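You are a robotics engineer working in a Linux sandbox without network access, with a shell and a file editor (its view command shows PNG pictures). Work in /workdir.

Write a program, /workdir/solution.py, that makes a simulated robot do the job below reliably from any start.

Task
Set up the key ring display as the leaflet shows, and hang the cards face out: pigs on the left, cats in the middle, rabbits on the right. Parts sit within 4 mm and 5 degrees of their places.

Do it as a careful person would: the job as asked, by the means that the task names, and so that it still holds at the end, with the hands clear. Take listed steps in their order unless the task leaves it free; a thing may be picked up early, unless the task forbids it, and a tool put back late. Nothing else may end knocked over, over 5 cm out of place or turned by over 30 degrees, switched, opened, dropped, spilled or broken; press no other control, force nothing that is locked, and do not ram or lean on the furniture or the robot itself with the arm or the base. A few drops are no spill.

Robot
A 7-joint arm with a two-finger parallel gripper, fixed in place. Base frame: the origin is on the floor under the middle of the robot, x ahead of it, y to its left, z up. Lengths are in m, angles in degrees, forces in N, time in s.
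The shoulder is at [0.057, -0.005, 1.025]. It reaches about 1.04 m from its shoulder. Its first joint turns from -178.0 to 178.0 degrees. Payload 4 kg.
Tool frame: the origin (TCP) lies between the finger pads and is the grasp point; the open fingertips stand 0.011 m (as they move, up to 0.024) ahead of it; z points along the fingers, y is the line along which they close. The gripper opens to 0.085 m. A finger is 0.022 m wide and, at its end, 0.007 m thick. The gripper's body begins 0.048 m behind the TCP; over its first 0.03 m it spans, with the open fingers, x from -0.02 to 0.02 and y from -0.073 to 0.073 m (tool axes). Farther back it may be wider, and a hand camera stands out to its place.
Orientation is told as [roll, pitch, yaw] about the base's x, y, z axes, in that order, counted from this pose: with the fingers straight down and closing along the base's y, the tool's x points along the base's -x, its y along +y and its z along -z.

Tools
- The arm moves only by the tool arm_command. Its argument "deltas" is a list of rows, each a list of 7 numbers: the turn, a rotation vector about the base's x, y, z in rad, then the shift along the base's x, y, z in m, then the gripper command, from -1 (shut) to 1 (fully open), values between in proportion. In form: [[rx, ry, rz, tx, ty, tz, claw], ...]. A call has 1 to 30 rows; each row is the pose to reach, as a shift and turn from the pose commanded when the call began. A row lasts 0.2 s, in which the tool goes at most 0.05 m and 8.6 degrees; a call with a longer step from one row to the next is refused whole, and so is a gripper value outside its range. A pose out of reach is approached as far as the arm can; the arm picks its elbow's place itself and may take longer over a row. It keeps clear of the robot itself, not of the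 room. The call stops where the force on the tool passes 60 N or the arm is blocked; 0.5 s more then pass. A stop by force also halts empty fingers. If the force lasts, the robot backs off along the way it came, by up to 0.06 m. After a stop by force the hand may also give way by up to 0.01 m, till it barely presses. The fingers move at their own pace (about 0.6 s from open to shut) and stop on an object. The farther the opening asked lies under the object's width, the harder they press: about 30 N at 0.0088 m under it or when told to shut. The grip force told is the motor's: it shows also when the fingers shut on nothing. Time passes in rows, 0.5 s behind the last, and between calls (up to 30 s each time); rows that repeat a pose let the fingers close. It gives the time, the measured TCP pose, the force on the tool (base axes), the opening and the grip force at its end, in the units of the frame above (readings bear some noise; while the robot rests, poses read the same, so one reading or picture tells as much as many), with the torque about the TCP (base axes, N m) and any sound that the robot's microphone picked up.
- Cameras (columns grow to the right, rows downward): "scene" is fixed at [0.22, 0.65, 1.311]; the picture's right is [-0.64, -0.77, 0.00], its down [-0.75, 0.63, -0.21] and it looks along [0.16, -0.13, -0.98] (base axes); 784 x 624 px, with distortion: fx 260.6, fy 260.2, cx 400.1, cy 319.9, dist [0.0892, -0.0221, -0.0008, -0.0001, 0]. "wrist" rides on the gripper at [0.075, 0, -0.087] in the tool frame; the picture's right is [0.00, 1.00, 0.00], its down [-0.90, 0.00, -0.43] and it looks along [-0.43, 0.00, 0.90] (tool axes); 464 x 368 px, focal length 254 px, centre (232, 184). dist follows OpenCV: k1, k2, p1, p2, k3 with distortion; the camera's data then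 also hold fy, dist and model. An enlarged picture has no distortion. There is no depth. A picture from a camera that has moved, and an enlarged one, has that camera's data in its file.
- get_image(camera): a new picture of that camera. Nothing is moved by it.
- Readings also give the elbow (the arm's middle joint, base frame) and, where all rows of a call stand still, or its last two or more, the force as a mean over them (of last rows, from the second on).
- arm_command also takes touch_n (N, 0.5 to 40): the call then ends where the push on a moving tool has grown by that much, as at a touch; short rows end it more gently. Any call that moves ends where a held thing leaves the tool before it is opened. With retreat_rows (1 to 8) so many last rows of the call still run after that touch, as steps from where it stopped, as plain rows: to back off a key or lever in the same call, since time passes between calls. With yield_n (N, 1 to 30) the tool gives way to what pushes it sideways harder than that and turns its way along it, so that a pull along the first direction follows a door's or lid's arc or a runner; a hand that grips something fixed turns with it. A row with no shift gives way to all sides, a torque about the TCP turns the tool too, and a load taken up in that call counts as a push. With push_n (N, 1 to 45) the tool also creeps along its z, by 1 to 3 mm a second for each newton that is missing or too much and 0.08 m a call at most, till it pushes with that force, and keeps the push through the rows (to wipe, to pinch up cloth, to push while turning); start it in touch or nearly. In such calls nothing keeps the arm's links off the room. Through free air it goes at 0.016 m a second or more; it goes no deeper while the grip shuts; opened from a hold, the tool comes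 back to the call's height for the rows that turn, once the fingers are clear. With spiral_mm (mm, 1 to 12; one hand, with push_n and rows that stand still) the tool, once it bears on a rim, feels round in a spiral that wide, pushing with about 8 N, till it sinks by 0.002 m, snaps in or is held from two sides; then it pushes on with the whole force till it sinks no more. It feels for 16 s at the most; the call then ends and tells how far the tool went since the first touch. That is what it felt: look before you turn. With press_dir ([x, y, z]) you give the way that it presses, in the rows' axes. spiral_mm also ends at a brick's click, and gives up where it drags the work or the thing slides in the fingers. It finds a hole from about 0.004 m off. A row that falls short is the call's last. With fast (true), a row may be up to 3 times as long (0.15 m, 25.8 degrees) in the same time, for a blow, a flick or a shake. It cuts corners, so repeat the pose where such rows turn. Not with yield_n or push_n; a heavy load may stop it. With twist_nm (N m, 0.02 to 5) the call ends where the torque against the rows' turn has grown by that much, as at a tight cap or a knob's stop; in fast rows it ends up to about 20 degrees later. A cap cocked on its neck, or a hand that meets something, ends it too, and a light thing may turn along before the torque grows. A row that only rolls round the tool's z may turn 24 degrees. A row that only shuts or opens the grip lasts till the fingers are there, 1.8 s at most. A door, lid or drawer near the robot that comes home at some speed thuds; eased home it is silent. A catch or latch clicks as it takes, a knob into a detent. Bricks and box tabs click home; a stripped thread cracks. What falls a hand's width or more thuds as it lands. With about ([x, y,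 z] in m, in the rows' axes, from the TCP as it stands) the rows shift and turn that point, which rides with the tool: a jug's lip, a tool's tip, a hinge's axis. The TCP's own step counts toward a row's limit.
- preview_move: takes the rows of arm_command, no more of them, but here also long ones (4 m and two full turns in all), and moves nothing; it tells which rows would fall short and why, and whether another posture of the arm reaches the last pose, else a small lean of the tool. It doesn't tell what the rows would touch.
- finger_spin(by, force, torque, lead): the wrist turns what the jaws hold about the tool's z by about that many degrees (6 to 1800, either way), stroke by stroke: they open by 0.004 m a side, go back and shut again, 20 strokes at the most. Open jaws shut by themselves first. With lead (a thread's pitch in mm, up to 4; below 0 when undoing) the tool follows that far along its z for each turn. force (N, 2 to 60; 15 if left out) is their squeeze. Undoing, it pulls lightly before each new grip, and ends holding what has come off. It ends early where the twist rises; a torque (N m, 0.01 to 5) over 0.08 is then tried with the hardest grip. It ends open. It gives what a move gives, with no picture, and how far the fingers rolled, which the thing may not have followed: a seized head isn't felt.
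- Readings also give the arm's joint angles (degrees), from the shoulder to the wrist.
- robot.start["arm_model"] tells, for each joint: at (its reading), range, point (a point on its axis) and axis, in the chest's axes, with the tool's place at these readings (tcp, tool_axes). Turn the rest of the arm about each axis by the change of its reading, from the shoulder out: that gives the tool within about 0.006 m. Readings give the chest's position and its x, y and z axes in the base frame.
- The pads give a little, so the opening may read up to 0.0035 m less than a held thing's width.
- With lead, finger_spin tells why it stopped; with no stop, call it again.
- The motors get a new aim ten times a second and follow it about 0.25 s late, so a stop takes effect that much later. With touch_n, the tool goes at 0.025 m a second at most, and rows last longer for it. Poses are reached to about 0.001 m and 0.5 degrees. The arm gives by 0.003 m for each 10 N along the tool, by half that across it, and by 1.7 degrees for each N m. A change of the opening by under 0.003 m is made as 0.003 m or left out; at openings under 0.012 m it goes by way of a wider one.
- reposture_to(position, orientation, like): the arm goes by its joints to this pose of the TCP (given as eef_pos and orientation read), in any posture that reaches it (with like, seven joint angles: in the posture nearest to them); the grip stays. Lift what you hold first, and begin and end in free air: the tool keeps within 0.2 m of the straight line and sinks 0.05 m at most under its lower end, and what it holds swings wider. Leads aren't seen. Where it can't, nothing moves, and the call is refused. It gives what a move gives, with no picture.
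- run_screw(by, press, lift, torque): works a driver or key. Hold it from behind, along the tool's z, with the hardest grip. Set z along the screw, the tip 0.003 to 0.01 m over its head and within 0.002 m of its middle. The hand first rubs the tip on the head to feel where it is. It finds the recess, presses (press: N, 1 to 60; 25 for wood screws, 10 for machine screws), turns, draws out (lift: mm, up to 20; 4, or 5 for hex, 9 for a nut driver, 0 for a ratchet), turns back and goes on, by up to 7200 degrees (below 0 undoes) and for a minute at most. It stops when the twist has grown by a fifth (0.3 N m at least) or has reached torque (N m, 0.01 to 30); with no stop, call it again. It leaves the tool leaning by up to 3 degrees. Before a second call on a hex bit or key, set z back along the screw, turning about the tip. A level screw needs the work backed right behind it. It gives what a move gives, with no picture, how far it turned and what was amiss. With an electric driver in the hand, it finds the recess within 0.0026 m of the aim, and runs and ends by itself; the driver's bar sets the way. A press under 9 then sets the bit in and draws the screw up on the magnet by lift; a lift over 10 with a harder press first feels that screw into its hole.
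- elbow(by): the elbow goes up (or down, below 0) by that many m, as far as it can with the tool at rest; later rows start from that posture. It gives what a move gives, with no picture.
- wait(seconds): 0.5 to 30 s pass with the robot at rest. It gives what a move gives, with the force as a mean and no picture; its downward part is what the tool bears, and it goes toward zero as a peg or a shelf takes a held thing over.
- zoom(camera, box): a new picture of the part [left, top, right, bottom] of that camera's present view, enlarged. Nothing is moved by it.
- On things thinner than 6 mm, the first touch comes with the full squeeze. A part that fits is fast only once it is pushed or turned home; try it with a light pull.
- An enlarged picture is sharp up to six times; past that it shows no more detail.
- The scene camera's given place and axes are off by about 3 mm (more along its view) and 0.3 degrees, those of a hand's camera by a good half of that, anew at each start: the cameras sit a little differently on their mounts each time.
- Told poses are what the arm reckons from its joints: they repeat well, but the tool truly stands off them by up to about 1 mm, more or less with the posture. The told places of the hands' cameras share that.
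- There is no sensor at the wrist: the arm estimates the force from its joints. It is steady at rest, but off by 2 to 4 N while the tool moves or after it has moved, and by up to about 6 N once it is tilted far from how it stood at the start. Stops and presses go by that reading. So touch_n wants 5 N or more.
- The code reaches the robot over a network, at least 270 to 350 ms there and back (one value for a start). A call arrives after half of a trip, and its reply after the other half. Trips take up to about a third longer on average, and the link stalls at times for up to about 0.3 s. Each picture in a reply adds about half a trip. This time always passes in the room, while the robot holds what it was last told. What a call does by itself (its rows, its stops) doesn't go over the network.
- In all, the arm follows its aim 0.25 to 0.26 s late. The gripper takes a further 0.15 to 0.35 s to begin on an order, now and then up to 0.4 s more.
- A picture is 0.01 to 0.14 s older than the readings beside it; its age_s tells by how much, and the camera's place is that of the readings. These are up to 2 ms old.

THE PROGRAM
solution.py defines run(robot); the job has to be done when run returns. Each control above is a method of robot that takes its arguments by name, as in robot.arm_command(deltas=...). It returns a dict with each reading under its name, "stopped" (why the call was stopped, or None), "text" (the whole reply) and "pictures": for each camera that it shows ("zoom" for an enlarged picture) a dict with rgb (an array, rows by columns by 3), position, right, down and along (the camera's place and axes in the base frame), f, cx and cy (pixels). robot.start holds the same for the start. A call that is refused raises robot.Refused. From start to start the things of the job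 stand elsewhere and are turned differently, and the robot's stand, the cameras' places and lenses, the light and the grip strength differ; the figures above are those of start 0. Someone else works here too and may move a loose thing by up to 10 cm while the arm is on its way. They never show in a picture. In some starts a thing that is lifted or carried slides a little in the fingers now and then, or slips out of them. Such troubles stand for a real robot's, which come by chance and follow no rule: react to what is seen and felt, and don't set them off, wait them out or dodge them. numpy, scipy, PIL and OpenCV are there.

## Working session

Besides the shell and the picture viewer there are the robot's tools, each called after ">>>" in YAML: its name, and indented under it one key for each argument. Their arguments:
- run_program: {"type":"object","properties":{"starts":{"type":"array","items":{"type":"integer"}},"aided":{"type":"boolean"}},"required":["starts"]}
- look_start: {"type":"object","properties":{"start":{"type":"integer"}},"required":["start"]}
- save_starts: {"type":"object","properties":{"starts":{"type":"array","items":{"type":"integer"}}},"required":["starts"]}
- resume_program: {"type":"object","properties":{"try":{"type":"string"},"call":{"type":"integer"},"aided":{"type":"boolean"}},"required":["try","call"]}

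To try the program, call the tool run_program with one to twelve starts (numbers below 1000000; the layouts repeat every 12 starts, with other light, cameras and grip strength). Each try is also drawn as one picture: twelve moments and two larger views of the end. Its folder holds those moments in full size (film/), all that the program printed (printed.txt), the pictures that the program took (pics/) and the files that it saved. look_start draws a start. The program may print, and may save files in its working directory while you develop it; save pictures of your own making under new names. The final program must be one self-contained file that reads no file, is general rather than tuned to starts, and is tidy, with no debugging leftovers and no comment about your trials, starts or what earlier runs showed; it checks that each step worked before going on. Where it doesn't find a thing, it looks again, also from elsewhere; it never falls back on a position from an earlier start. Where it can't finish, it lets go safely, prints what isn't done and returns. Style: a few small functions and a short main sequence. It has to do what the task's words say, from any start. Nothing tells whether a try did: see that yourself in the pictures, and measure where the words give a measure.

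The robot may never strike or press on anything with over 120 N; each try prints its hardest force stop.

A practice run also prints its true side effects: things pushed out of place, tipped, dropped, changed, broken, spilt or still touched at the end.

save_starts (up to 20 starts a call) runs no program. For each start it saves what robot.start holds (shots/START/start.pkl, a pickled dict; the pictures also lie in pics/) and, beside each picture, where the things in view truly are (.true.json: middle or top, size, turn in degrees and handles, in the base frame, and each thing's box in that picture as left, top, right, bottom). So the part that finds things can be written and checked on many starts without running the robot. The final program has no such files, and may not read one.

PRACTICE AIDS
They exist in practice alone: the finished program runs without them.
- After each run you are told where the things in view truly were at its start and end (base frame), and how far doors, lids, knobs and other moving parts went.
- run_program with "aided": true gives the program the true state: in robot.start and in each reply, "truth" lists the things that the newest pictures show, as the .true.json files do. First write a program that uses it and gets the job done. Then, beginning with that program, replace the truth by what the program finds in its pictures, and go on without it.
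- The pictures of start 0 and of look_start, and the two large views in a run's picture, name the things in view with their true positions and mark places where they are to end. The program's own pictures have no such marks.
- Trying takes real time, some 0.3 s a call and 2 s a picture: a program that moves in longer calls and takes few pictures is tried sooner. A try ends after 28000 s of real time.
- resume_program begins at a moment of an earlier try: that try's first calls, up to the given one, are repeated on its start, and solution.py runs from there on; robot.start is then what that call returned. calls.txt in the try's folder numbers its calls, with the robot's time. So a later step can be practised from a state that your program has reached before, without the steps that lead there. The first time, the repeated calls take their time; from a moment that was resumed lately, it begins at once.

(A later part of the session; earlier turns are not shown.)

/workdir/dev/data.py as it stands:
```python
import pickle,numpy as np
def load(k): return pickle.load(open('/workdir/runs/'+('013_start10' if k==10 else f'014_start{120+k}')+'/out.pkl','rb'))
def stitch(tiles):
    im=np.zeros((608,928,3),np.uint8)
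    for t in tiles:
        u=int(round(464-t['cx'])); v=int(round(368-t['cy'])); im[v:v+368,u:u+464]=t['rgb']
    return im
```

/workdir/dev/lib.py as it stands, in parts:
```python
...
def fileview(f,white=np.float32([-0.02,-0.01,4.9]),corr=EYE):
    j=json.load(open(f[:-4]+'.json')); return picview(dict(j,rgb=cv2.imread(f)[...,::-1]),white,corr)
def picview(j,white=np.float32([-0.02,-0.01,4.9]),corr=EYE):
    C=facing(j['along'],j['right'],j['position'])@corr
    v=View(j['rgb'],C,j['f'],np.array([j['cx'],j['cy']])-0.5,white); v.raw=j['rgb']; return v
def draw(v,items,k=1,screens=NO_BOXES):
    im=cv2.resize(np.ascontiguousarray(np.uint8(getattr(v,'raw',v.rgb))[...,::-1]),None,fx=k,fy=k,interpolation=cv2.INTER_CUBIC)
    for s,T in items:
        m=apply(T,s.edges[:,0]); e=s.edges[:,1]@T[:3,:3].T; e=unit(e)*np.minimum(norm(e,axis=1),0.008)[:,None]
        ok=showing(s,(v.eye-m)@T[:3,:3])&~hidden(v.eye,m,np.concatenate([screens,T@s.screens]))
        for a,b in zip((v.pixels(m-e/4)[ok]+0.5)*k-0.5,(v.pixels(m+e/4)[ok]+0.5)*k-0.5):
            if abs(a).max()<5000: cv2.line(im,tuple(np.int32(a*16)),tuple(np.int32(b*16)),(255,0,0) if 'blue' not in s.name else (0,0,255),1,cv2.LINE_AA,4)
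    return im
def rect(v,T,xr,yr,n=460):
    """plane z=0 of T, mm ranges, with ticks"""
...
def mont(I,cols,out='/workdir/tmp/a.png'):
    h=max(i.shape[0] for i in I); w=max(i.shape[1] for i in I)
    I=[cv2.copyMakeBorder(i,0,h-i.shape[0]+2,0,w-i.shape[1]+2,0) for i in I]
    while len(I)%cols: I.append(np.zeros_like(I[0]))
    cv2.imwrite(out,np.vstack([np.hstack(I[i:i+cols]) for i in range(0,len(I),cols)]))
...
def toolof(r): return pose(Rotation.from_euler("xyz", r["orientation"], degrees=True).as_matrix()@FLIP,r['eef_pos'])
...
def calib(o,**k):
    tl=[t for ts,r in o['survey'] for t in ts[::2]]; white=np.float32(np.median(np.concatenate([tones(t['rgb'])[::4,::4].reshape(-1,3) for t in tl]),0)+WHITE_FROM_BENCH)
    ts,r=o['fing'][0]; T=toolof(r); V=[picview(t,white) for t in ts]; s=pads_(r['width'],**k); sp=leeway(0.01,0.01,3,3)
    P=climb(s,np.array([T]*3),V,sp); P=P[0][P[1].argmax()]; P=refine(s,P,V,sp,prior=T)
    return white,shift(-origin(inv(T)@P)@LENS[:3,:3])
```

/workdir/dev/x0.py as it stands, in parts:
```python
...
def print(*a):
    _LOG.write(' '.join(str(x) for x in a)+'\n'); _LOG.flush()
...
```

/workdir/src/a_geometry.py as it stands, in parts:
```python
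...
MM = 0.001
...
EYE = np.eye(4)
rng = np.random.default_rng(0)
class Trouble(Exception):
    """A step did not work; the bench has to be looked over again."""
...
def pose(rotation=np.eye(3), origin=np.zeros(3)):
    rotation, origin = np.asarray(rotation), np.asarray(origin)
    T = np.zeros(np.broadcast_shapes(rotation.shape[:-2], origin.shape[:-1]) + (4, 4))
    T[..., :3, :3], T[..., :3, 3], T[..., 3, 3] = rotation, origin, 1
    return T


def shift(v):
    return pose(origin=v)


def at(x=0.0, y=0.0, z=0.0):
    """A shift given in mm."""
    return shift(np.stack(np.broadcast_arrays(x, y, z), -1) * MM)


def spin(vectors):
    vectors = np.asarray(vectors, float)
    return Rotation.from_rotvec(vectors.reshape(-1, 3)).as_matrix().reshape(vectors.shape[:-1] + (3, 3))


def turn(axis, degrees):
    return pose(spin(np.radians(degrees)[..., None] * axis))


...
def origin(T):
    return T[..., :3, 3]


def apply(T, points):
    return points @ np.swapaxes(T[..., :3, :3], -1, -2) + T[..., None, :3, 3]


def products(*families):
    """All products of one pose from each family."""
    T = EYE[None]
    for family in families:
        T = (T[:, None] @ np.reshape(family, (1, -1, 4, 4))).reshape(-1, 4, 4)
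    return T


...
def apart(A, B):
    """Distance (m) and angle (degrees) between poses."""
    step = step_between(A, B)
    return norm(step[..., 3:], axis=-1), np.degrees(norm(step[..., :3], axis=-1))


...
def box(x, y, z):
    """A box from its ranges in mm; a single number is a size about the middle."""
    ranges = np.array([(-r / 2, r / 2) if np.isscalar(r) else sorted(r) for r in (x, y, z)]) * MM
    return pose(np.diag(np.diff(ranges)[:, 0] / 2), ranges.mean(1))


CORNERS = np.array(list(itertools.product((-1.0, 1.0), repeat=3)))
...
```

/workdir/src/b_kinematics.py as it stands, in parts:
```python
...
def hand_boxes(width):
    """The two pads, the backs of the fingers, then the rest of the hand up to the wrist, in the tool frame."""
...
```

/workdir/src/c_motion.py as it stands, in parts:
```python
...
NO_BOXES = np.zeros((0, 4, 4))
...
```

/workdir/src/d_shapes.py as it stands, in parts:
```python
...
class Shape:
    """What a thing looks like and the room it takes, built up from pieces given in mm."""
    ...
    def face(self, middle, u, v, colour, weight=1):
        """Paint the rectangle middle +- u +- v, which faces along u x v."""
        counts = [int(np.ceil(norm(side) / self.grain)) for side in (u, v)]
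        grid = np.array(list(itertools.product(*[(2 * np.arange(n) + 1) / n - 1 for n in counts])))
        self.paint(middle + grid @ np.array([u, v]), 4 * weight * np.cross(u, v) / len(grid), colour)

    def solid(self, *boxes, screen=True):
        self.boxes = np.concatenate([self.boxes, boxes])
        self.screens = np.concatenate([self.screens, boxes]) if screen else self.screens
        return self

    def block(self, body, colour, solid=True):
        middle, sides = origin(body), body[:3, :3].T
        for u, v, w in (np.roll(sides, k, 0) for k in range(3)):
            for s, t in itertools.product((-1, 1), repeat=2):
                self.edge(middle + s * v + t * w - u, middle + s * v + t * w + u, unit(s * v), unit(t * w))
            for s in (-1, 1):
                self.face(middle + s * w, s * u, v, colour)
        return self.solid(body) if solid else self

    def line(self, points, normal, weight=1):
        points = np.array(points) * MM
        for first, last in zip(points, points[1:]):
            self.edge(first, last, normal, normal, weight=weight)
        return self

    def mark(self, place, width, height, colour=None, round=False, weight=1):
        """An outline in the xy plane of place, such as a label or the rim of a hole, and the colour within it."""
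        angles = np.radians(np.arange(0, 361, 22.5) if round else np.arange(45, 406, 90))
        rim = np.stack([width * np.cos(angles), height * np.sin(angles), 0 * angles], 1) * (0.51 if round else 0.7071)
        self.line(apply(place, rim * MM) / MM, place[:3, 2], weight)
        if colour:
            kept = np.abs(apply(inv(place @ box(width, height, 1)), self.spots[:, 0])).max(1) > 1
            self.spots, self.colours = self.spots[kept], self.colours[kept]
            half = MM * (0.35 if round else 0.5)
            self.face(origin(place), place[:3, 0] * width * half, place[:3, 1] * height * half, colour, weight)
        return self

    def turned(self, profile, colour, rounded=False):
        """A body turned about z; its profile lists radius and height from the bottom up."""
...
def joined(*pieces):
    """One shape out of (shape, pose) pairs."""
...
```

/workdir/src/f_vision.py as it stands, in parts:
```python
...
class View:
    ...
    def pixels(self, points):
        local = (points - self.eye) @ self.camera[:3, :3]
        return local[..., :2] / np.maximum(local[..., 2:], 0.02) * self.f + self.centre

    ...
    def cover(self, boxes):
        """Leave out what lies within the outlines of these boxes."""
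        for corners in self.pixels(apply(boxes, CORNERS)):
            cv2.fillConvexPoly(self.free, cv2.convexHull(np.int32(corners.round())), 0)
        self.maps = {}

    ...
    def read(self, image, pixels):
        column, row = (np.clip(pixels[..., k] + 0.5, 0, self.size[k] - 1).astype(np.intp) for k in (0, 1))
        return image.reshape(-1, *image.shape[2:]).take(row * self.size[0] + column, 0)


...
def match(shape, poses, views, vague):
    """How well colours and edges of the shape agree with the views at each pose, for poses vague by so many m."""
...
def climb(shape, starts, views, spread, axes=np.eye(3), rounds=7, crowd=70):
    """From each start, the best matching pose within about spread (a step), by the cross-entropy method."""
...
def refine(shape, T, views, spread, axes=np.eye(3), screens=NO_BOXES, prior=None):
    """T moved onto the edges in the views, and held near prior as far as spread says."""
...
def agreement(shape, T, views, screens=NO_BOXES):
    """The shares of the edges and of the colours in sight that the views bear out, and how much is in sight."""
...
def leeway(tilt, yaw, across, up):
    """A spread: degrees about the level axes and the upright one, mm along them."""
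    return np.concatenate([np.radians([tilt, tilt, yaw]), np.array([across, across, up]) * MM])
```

>>> run_program:
  starts: [2]
  aided: true

```text
start 2: the program ran to its end; ended at 17 s after 11 calls; force stops 0; side effects: none; picture: runs/017_start2/film.png
truly, at the start (base frame, m): display plinth middle [0.329, 0.518, 0.764], turned -45.0 degrees; grooved post middle [-0.006, 0.593, 0.764], turned 37.0 degrees; grooved post middle [0.04, 0.639, 0.764], turned 37.0 degrees; peg panel middle [0.171, 0.777, 0.797], turned -45.0 degrees; dark wooden peg middle [0.392, 0.286, 0.78], turned -45.0 degrees; pig key ring card middle [0.569, 0.34, 0.792], turned -45.0 degrees; dark wooden peg middle [0.431, 0.247, 0.78], turned -45.0 degrees; cat key ring card middle [0.702, 0.295, 0.756], turned -131.0 degrees; dark wooden peg middle [0.47, 0.208, 0.78], turned -45.0 degrees; rabbit key ring card middle [0.512, 0.397, 0.792], turned -45.0 degrees; peg panel middle [0.132, 0.738, 0.797], turned -45.0 degrees; dark wooden peg middle [0.354, 0.248, 0.78], turned -45.0 degrees; pig key ring card middle [0.594, 0.196, 0.786], turned 118.0 degrees; dark wooden peg middle [0.393, 0.209, 0.78], turned -45.0 degrees; cat key ring card middle [0.463, 0.347, 0.792], turned -45.0 degrees; dark wooden peg middle [0.432, 0.17, 0.78], turned -45.0 degrees
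truly, at the end (base frame, m): display plinth middle [0.329, 0.518, 0.764], turned -45.0 degrees; grooved post middle [-0.006, 0.593, 0.764], turned 37.0 degrees; grooved post middle [0.04, 0.639, 0.764], turned 37.0 degrees; peg panel middle [0.171, 0.777, 0.797], turned -45.0 degrees; dark wooden peg middle [0.392, 0.286, 0.78], turned -45.0 degrees; pig key ring card middle [0.569, 0.34, 0.792], turned -45.0 degrees; dark wooden peg middle [0.431, 0.247, 0.78], turned -45.0 degrees; cat key ring card middle [0.702, 0.295, 0.756], turned -131.0 degrees; dark wooden peg middle [0.47, 0.208, 0.78], turned -45.0 degrees; rabbit key ring card middle [0.512, 0.397, 0.792], turned -45.0 degrees; peg panel middle [0.132, 0.738, 0.797], turned -45.0 degrees; dark wooden peg middle [0.354, 0.248, 0.78], turned -45.0 degrees; pig key ring card middle [0.594, 0.196, 0.786], turned 118.0 degrees; dark wooden peg middle [0.393, 0.209, 0.78], turned -45.0 degrees; cat key ring card middle [0.463, 0.347, 0.792], turned -45.0 degrees; dark wooden peg middle [0.432, 0.17, 0.78], turned -45.0 degrees
finial the arm found no way
display plinth [-0.7 57.1 15. ] [0.28, 0.115, 0.03]
grooved post [-290.7  -61.7   15. ] [0.03, 0.03, 0.222]
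peg panel [-295.6   73.3   48. ] [0.206, 0.015, 0.084]
dark wooden peg [ 318.2 -116.2   31. ] [0.008, 0.008, 0.05]
```

```bash
cd /workdir && cat > tmp/m.py <<'EOF'
exec(open('dev/lib.py').read())
corr=at(-0.7,1.25,-1.77); W=np.float32([-0.0,-0.03,4.9])
F=shift(np.array([0.289,0.477,0.749]))@turn(Z,-45)
o=pickle.load(open('runs/017_start2/out.pkl','rb')); I=[]
for n,p in o['pics'].items():
    v=picview(p,W,corr)
    if 'hole' in n: H=F@at(-295.6,66,76); print(n,origin(inv(H)@v.camera)/MM); I+=[rect(v,H@FRONT,(-8,8),(-8,8),400)]
    else: I.append(draw(v,[])); print(n,v.f,origin(inv(F)@v.camera)/MM)
from scipy.optimize import least_squares
v=fileview('runs/015_start2/pics/094_zoom.png',W,corr)
uv=(np.array([[600,37],[983,50],[952,322],[628,296]])-[582,0])/1.25
def res(p):
    T=F@at(p[0],p[1],-8)@turn(Z,p[2])@turn(X,-p[3]); return (v.pixels(apply(T,np.array([[-p[4]/2,0,p[5]],[p[4]/2,0,p[5]],[p[4]/2,0,0],[-p[4]/2,0,0]])*MM))-uv).ravel()
r=least_squares(res,[300,250,0,15,350,300]); print(r.x,r.fun)
mont(I,3)
EOF
python3 tmp/m.py
```

```text
hole10 [   1.16 -198.5    36.05]
hole17 [   1.52 -192.49   60.15]
hole24 [   1.66 -184.14   82.45]
holeside [  50.35 -189.01   48.85]
card 1133.4 [101.15  52.82 144.67]
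[269.72 234.74  -6.38  30.67 423.1  302.06] [-0.02  0.57 -0.02 -0.53  0.02  0.26  0.03 -0.28]
```

View /workdir/tmp/a.png

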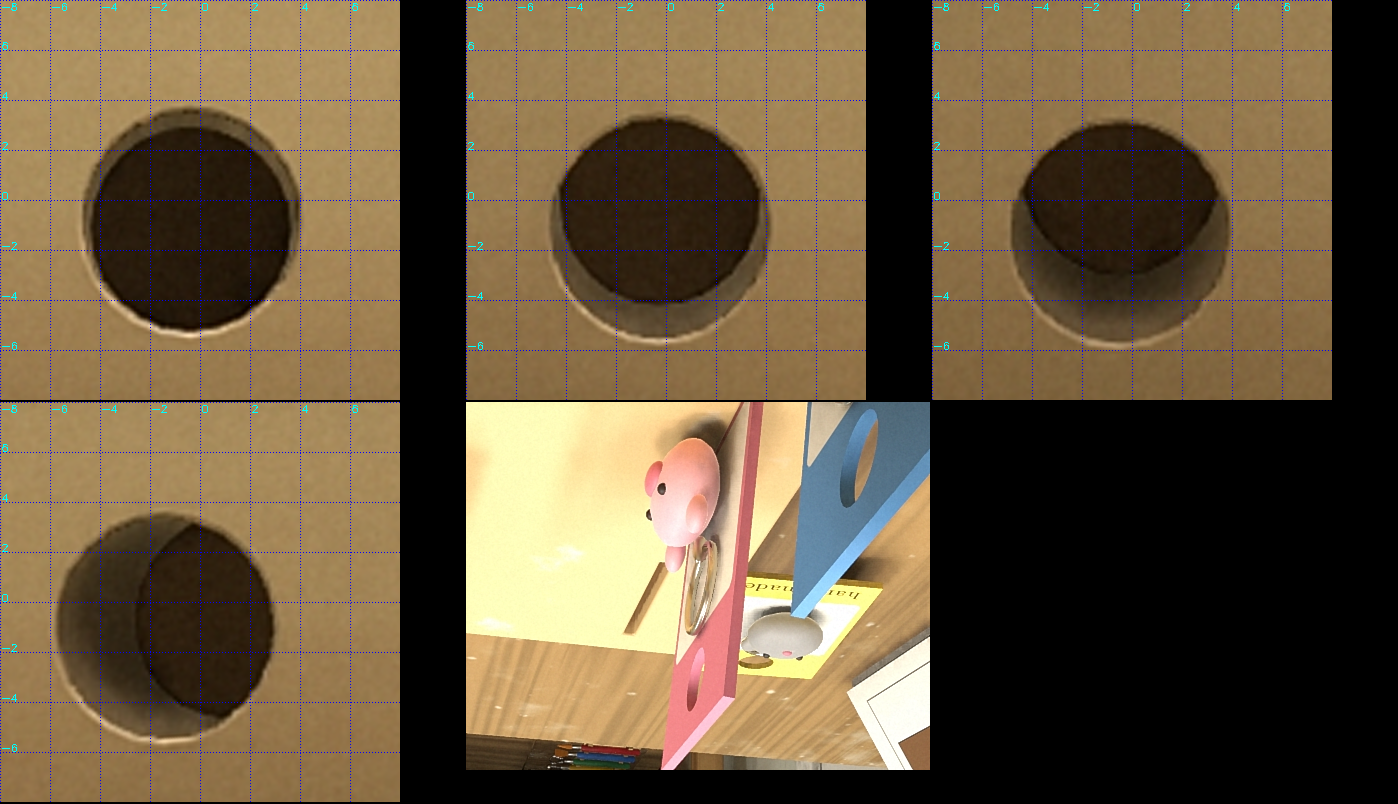

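```bash
cd /workdir
cat > tmp/m.py <<'EOF'
exec(open('dev/lib.py').read())
corr=at(-0.7,1.25,-1.77); W=np.float32([-0.0,-0.03,4.9])
F=shift(np.array([0.289,0.477,0.749]))@turn(Z,-45)
T=F@at(269.7,234.7,-8)@turn(Z,-6.38)@turn(X,-30.67)@FRONT
v=fileview('runs/003_start2/pics/005_zoom.png',W)
I=[rect(v,T,(95,215),(-10,110),800),rect(v,T,(-5,115),(-10,110),800)]
mont(I,2)
EOF
python3 tmp/m.py
```

```text
(no output)
```

View /workdir/tmp/a.png

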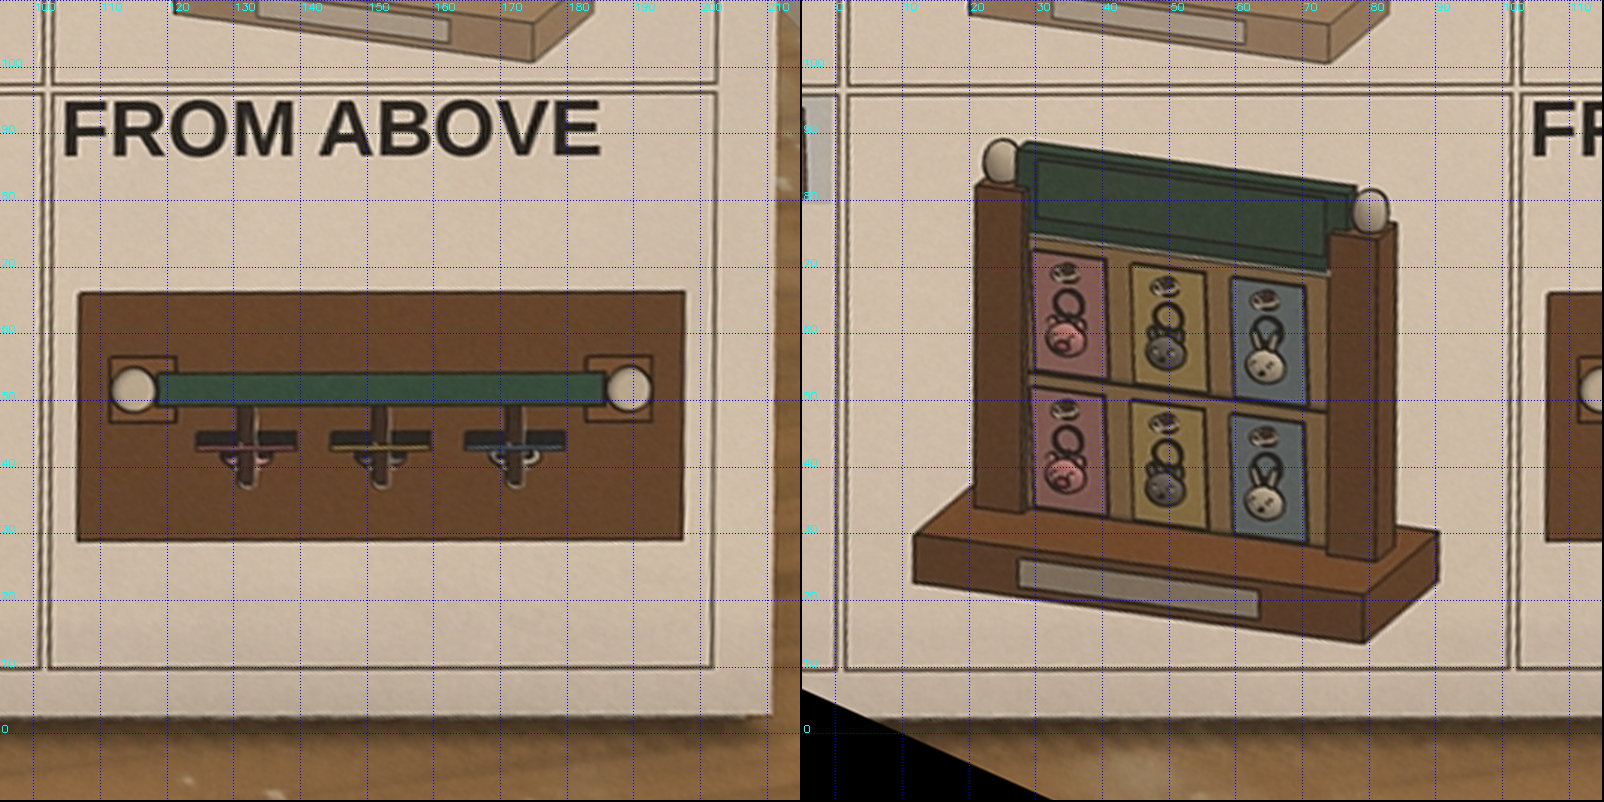

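```bash
cd /workdir
cat > src/e_kit.py <<'EOF'
# ---------------------------------------------------------------- the kit
# Each part has the axes it will have in the display: x to the right, y to the back, z up.

FRONT = turn(X, 90)
HALF_TURNS = np.array([EYE, turn(X, 180), turn(Y, 180), turn(Z, 180)])
SPINS = turn(Z, np.arange(0.0, 360, 15))
COLUMNS = (-62, 0, 62)


@dataclass(eq=False)
class Kind:
    """A kind of thing: its shape and colour, how many there are, how it can lie, and which turns leave it the same."""
    shape: Shape
    colour: str
    count: int
    lies: list
    same: np.ndarray = field(default_factory=lambda: EYE[None])


@dataclass(eq=False)
class Thing:
    kind: Kind
    pose: np.ndarray

    @property
    def boxes(self):
        return self.pose @ self.kind.shape.boxes

    @property
    def screens(self):
        return self.pose @ self.kind.shape.screens


def plinth():
    shape = Shape("plinth", 12).block(box(280, 115, 30), "red wood")
    for x in (-110, 110):
        shape.mark(at(x, 12.5, 15), 31.3, 31.3, weight=4)
    return shape.mark(at(y=-57.5) @ FRONT, 152, 20, "grey")


def post():
    shape = Shape("post", 9).block(box(30, 30, (-109, 111)), "red wood")
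    shape.line([(15, 8.2, 111), (15, 8.2, -87), (15, -8.2, -87), (15, -8.2, 111)], X)
    shape.line([(15, 8.2, -87), (15, -8.2, -87)], X, weight=5)
    shape.line([(15, 8.2, 111), (6.2, 8.2, 111), (6.2, -8.2, 111), (15, -8.2, 111)], Z, weight=3)
    return shape.mark(at(-4.5, 0, 111), 8.8, 8.8, round=True, weight=3)


def panel():
    shape = Shape("panel", 10).block(box(206, 15, 84), "pale wood")
    for x in COLUMNS:
        shape.mark(at(x, -7.5, 28) @ FRONT, 8.7, 8.9, "dark", round=True, weight=3)
    return shape


def header():
    shape = Shape("header", 9).block(box(206, 15, 52), "green")
    for x, top in ((-76, 12), (-67.5, 7), (-58, 9), (-48, 9), (-37.5, 12), (3.5, 12), (14, 6), (47, 6), (55, 6), (63, 6)):
        shape.face(np.array([x, -7.5, (top - 6) / 2]) * MM, X * 0.7 * MM, Z * (top + 6) / 2 * MM, "-green", weight=12)
    return shape


def finial():
    egg = [(10.9 * np.sin(a), 3.7 - 13.5 * np.cos(a)) for a in np.radians(np.arange(20, 181, 16))]
    shape = Shape("finial", 3).turned(egg, "white", rounded=True).turned([(0, -17.2), (4, -17.2), (4, -9)], "red wood")
    return shape.solid(box(20, 20, (-8, 17)), box(8, 8, (-17.2, -8)), screen=False).screened(box(14, 14, (-5, 13)))


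def peg():
    profile = [(0, -25), (3, -25), (4, -24), (4, 24), (3, 25), (0, 25)]
    return Shape("peg", 4).turned(profile, "dark").solid(box(7.6, 7.6, 50), screen=False).screened(box(6, 6, 48))


def card(colour):
    shape = Shape(colour + " card", 4).block(box(46, 2.3, 76), colour).solid(box(20, (-13, -1), (-22, -2)))
    shape.mark(at(0, -1.15, -4.5) @ FRONT, 41, 41, "grey").bare(box(26, 9, (-25, 2)))
    for side in (FRONT, inv(FRONT)):
        shape.mark(at(z=26.3) @ side @ at(z=1.15), 12, 12, "-" + colour, round=True, weight=3)
    return shape


def holder(name, size, places, opening, round=False):
    """A block of the kit, with its origin under its middle and slots or holes in its top."""
    shape = Shape(name, 11).block(box(*size[:2], (0, size[2])), "pale wood")
    shape.colours[shape.spots[:, 1, 2] > 0] = "bright wood"
    for x, y in places:
        shape.mark(at(x, y, size[2]), *opening, round=round)
    return Kind(shape, "bright wood", 1, [EYE])


def leaflet():
    sheet = Shape("leaflet", 20).block(box(420, (0, 3), (0, 297)), "white")
    return joined((sheet, turn(X, -30))).solid(box(420, (60, 150), (0, 90)), screen=False)


FLAT = [turn(X, 90), turn(X, -90)]
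PLINTH = Kind(plinth(), "red wood", 1, [EYE])
POST = Kind(post(), "red wood", 2, [*products(turn(Y, -90), SPINS[::6]), EYE])
PANEL = Kind(panel(), "pale wood", 2, [EYE, turn(X, 180), *FLAT])
HEADER = Kind(header(), "green", 1, [EYE, turn(X, 180), turn(Y, 90), turn(Y, -90), *FLAT])
FINIAL = Kind(finial(), "white", 2, [EYE, turn(X, 70)], SPINS)
PEG = Kind(peg(), "dark", 6, [FRONT], products(HALF_TURNS[:2], SPINS))
CARDS = [Kind(card(colour), colour, 2, FLAT * 2 + list(turn(X, np.array([0.0, 30, 60, 120, -60, -120]))))
         for colour in ("pink", "yellow", "blue")]

RACK_SLOTS = [(0, y) for y in (-55, 0, 55)]
CARD_SLOTS = list(itertools.product((-80, 0, 80), (-35, 35)))
PEG_HOLES = list(itertools.product((-82.5, -27.5, 27.5, 82.5), (-27.5, 27.5)))
RACK = holder("rack", (230, 150, 20), RACK_SLOTS, (209, 18))
CARD_BLOCK = holder("card block", (230, 110, 18), CARD_SLOTS, (48, 3.4))
PEG_BLOCK = holder("peg block", (210, 100, 20), PEG_HOLES, (9, 9), round=True)
LEAFLET = Kind(leaflet(), "white", 1, [EYE])

# How the kit is packed on its board, and where in each holder the parts stand.
PACKING = {RACK: at(-295.6, 73.5), CARD_BLOCK: at(295, 75.7), PEG_BLOCK: at(290.3, -89)}
BOARD, TABLE = box(880, 330, (-9, 0)), box(1400, (-230, 700), (-300, -9))
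HOMES = {PANEL: (RACK, RACK_SLOTS, 48), HEADER: (RACK, RACK_SLOTS, 32), PEG: (PEG_BLOCK, PEG_HOLES, 31),
         FINIAL: (PEG_BLOCK, PEG_HOLES, 29), **{kind: (CARD_BLOCK, CARD_SLOTS, 43) for kind in CARDS}}


EOF
python3 - <<'EOF'
p='/workdir/src/d_shapes.py'; s=open(p).read()
s=s.replace('''        self.screens = np.concatenate([self.screens, boxes]) if screen else self.screens
        return self
''','''        return self.screened(*boxes) if screen else self

    def screened(self, *boxes):
        self.screens = np.concatenate([self.screens, boxes])
        return self

    def bare(self, region):
        """Take the paint off within a box."""
        kept = np.abs(apply(inv(region), self.spots[:, 0])).max(1) > 1
        self.spots, self.colours = self.spots[kept], self.colours[kept]
        return self
''').replace('''            kept = np.abs(apply(inv(place @ box(width, height, 1)), self.spots[:, 0])).max(1) > 1
            self.spots, self.colours = self.spots[kept], self.colours[kept]
''','''            self.bare(place @ box(width, height, 1))
''').replace("def block(self, body, colour, solid=True):","def block(self, body, colour):").replace("return self.solid(body) if solid else self","return self.solid(body)")
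open(p,'w').write(s)
EOF
cat > src/g_bench.py <<'EOF'
# ---------------------------------------------------------------- finding things on the bench

def lowest(shape, poses):
    """The height of the lowest corner at each pose."""
    return apply(poses[..., None, :, :] @ shape.boxes, CORNERS)[..., 2].min((-1, -2))


def all_boxes(things, part="boxes"):
    return np.concatenate([NO_BOXES] + [getattr(thing, part) for thing in things])


def best_few(poses, scores, count):
    """The best poses that differ from each other."""
    poses, kept = poses[np.argsort(-scores)], []
    while len(poses) and len(kept) < count:
        kept.append(poses[0])
        distance, angle = apart(poses, poses[0])
        poses = poses[(distance > 0.015) | (angle > 25)]
    return np.array(kept)


def fit(shape, starts, views, spread, screens=NO_BOXES, axes=np.eye(3), least=(0.55, 0.6)):
    """The pose near one of the starts that the views bear out best, or None if they bear out none."""
    starts = np.reshape(starts, (-1, 4, 4))
    found = [refine(shape, T, views, spread, axes, screens, start)
             for T, start in zip(climb(shape, starts, views, spread, axes)[0], starts)]
    shares = np.array([agreement(shape, T, views, screens) for T in found])
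    good = (shares[:, :2] > least).all(1) & (shares[:, 2] > 0.01)
    best = np.argmax(shares[:, :2].sum(1) + 0.2 * np.log(shares[:, 2] / shares[:, 2].max()) + 9 * good)
    LOG(shape.name, shares[best], good[best])
    return found[best] if good[best] else None


class Bench:
    """What is known of the bench: the frame of the kit's board, and the things on and around it."""

    def __init__(self, frame):
        self.frame, self.things = frame, []

    def all(self, kind):
        return [thing for thing in self.things if thing.kind is kind]

    def one(self, kind):
        if not self.all(kind):
            raise Trouble(f"the {kind.shape.name} is not to be seen")
        return self.all(kind)[0]

    def boxes(self, *without, part="boxes"):
        others = [thing for thing in self.things if thing not in without]
        return np.concatenate([self.frame @ [BOARD, TABLE], all_boxes(others, part)])

    def homes(self, kind):
        """The poses of a kind of part in its holder, facing the robot."""
        if kind not in HOMES or not self.all(HOMES[kind][0]):
            return NO_BOXES
        holder, places, height = HOMES[kind]
        return self.one(holder).pose @ at(*np.transpose(places), height)

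    def level(self, points):
        """The height of the board or the table under these points."""
        on_board = (np.abs(apply(inv(self.frame @ BOARD), points)[:, :2]) < 1).all(1)
        return self.frame[2, 3] - np.where(on_board, 0, 9 * MM)

    def guesses(self, kind, views, count=1500):
        """Poses in which a thing would lie where the views show its colour."""
        guesses = []
        for view in views:
            rows, columns = np.nonzero(view.map(kind.colour, 2)[..., 0] > 0.2)
            if len(rows):
                rays = view.rays(np.stack([columns, rows], 1)[rng.integers(len(rows), size=3 * count)])
                poses = turn(Z, rng.uniform(0, 360, len(rays))) @ np.array(kind.lies)[rng.integers(len(kind.lies), size=len(rays))]
                if kind in CARDS:
                    poses = pose(spin(rng.normal(size=(len(rays), 3)) * 0.25)) @ poses
                height = -lowest(kind.shape, poses)
                for _ in range(2):
                    poses[:, :3, 3] = view.eye + rays * ((self.level(origin(poses)) + height - view.eye[2]) / rays[:, 2])[:, None]
                near = (np.abs(apply(inv(self.frame @ box(1240, (-240, 340), 1000)), origin(poses))) < 1).all(1)
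                for sheet in self.all(LEAFLET):
                    near &= (np.abs(apply(inv(sheet.pose @ box(440, (10, 400), 1000)), origin(poses))) > 1).any(1)
                guesses.append(poses[near][:count])
        return np.concatenate([NO_BOXES] + guesses)

    def search(self, kind, views):
        """Look all over the views for one more thing of a kind."""
        shape, poses = kind.shape, self.guesses(kind, views)
        if not len(poses):
            return None
        tilt = 12 if kind in CARDS + [FINIAL] else 0.7
        poses = best_few(poses, match(shape, poses, views, 4 * MM), 10)
        poses = best_few(*climb(shape, poses, views, leeway(tilt, 10, 10, 4), rounds=8, crowd=50), 2)
        flipped = products(poses, HALF_TURNS[[0, 3]] if kind is PLINTH else HALF_TURNS[:1] if kind is LEAFLET else HALF_TURNS)
        if kind is POST:
            flipped = products(poses[:1], HALF_TURNS[:2], SPINS[::6])
        poses = best_few(*climb(shape, flipped, views, leeway(tilt / 2, 4, 3, 2)), 4)
        return fit(shape, poses, views, leeway(tilt / 4, 2, 1.5, 1.5), self.boxes(part="screens"))

    def add(self, kind, T, views):
        self.things.append(Thing(kind, T))
        for view in views:
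            view.cover(self.things[-1].boxes if kind not in (*PACKING, LEAFLET) else NO_BOXES)


EOF
cat >> dev/lib.py <<'EOF'
LOGS=[]
def LOG(*a): LOGS.append(a)
def stitched(tiles,white,corr):
    im=np.float32(tiles[0]['rgb']); W=np.zeros((608,928,3),np.float32); N=np.zeros((608,928,1),np.float32)
    ramp=np.minimum(np.minimum(np.arange(368)+1,368-np.arange(368)),120)[:,None,None]
    for t in tiles:
        u=int(round(464-t['cx'])); v=int(round(368-t['cy'])); W[v:v+368,u:u+464]+=t['rgb']*ramp; N[v:v+368,u:u+464]+=ramp
    return picview(dict(tiles[0],rgb=W/N),white,corr)
def survey_views(o):
    white,corr=calib(o); V=[]
    for tiles,r in o['survey']:
        v=stitched(tiles,white,corr); v.cover(toolof(r)@hand_boxes(0.085)[:7]); V.append(v)
    return V
EOF
cat > tmp/s.py <<'EOF'
exec(open('dev/lib.py').read())
I=[]
for k in map(int,sys.argv[1:]):
    o=load(k); V=survey_views(o); t0=time.time()
    pegs=np.mean([t['centre'] for t in o['truth'] if 'wooden peg' in t['name']],0)
    F=shift(pegs-Z*0.031)@turn(Z,o['yaw'])@at(27.5)@inv(PACKING[PEG_BLOCK])
    B=Bench(F); LOGS.clear()
    for kind,T in PACKING.items():
        P=fit(kind.shape,[F@T]*2,V,leeway(0.1,1,4,2),least=(0,0)); B.add(kind,P,V); LOG('   ',origin(inv(F@T)@P)/MM)
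    for kind in [LEAFLET,PLINTH,*CARDS,HEADER,PANEL,POST,FINIAL,PEG]:
        t=time.time()
        for H in B.homes(kind):
            if len(B.all(kind))<kind.count and agreement(kind.shape,H,V,B.boxes(part='screens'))[1]>0.45:
                P=fit(kind.shape,H,V,leeway(4 if kind in CARDS else 1,1,2,1),B.boxes(part='screens'))
                if P is not None: B.add(kind,P,V)
        for i in range(kind.count+1):
            if len(B.all(kind))<kind.count:
                P=B.search(kind,V)
                if P is not None: B.add(kind,P,V)
        LOG('   time',round(time.time()-t,1))
    print('==',k,round(time.time()-t0,1),[(kd.shape.name,len(B.all(kd))) for kd in [LEAFLET,PLINTH,*CARDS,HEADER,PANEL,POST,FINIAL,PEG] if len(B.all(kd))<kd.count])
    if len(sys.argv)<4:
        for l in LOGS: print(*l)
    pickle.dump(([(t.kind.shape.name,t.pose) for t in B.things],F),open(f'tmp/bench{k}.pkl','wb'))
    I+=[draw(V[i],[(t.kind.shape,t.pose) for t in B.things],1,B.boxes(part='screens'))[:560] for i in (2,0)]
mont(I,2)
EOF
python3 tmp/s.py 1
```

```text
== 1 40.9 [('plinth', 0), ('yellow card', 1), ('blue card', 1), ('header', 0), ('finial', 1), ('peg', 4)]
rack [0.58 0.4  0.64] True
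    [-0.6   0.17  0.27]
card block [0.73 0.7  0.77] True
    [-1.18  1.33 -1.13]
peg block [0.89 1.   0.73] True
    [-0.89  0.66 -0.62]
leaflet [0.82 0.62 0.12] True
   time 1.2
plinth [0.78 0.49 0.9 ] False
plinth [0.79 0.49 0.9 ] False
   time 2.5
pink card [0.79 0.37 0.29] False
pink card [0.94 1.   0.8 ] True
pink card [0.68 0.17 0.05] False
pink card [0.58 0.67 0.43] True
   time 4.3
yellow card [0.75 0.97 0.58] True
yellow card [0.62 0.11 0.09] False
yellow card [0.63 0.16 0.08] False
   time 4.0
blue card [0.75 0.88 0.12] True
blue card [0.84 0.   0.05] False
blue card [0.56 0.43 0.11] False
blue card [0.53 0.41 0.11] False
   time 3.3
header [0.51 0.89 0.65] False
header [0.5  0.9  0.65] False
   time 1.4
panel [0.35 0.99 0.21] False
panel [0.74 1.   0.28] True
panel [0.69 0.98 0.33] True
   time 0.5
post [0.73 0.72 0.38] True
post [0.82 0.51 0.37] False
post [0.72 0.6  0.36] True
   time 3.5
finial [0.77 0.88 0.61] True
finial [0.43 0.88 0.73] False
finial [0.43 0.97 0.65] False
   time 7.7
peg [0.79 0.52 0.22] False
peg [0.8  0.42 0.23] False
peg [0.79 0.54 0.22] False
peg [0.78 0.53 0.23] False
peg [0.8  0.5  0.22] False
peg [0.64 0.85 0.82] True
peg [0.56 0.83 0.75] True
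peg [0.64 0.99 0.51] True
peg [0.6  0.87 0.54] True
peg [0.49 1.   0.56] False
peg [0.49 1.   0.56] False
peg [0.47 0.83 0.61] False
   time 10.9
```

View /workdir/tmp/a.png

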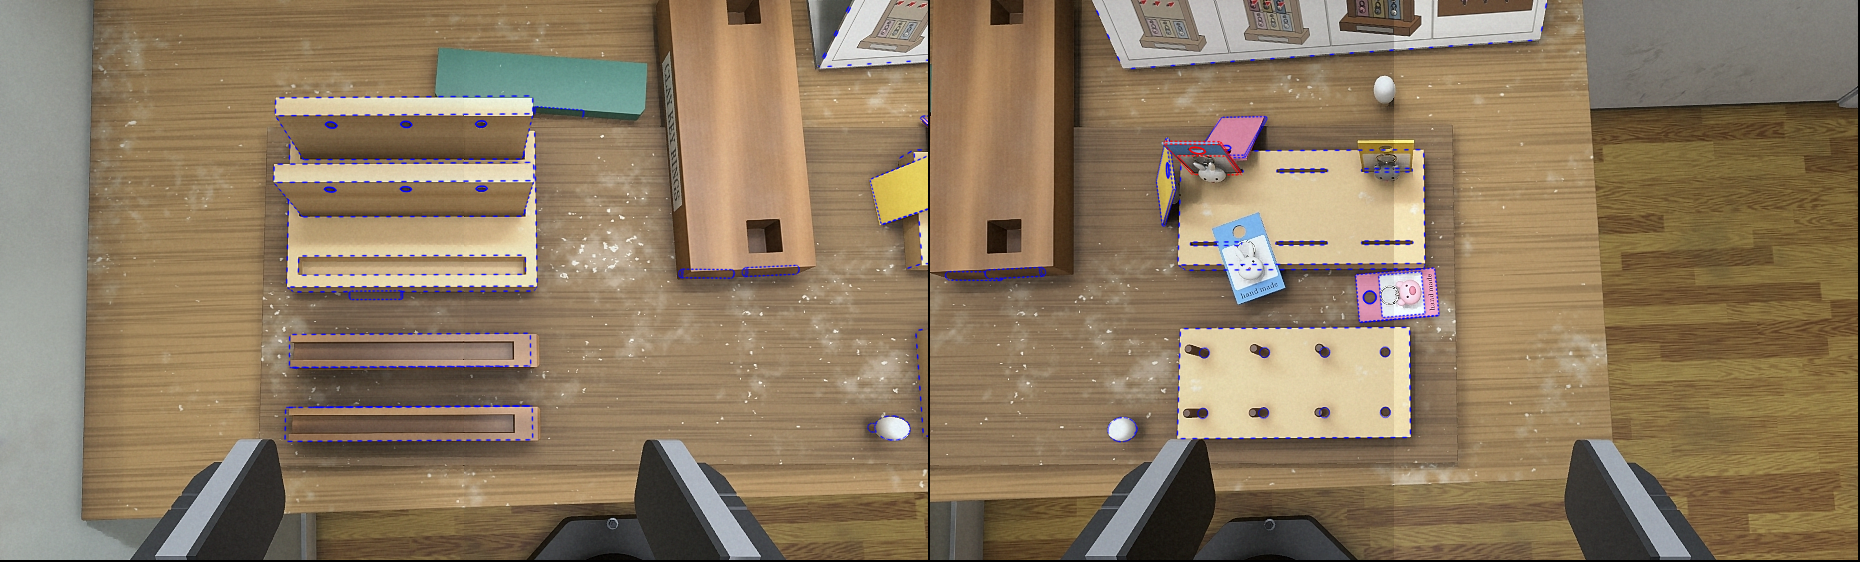

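```bash
cd /workdir && ls && wc -l src/*.py dev/*.py
```

```text
dev
pics
runs
shots
solution.py
src
start0
tmp
  147 src/a_geometry.py
   72 src/b_kinematics.py
  119 src/c_motion.py
  105 src/d_shapes.py
  120 src/e_kit.py
  196 src/f_vision.py
  102 src/g_bench.py
   34 dev/close.py
   30 dev/close2.py
    7 dev/data.py
   31 dev/e.py
   60 dev/lib.py
   26 dev/mast.py
   71 dev/x0.py
 1120 total
```

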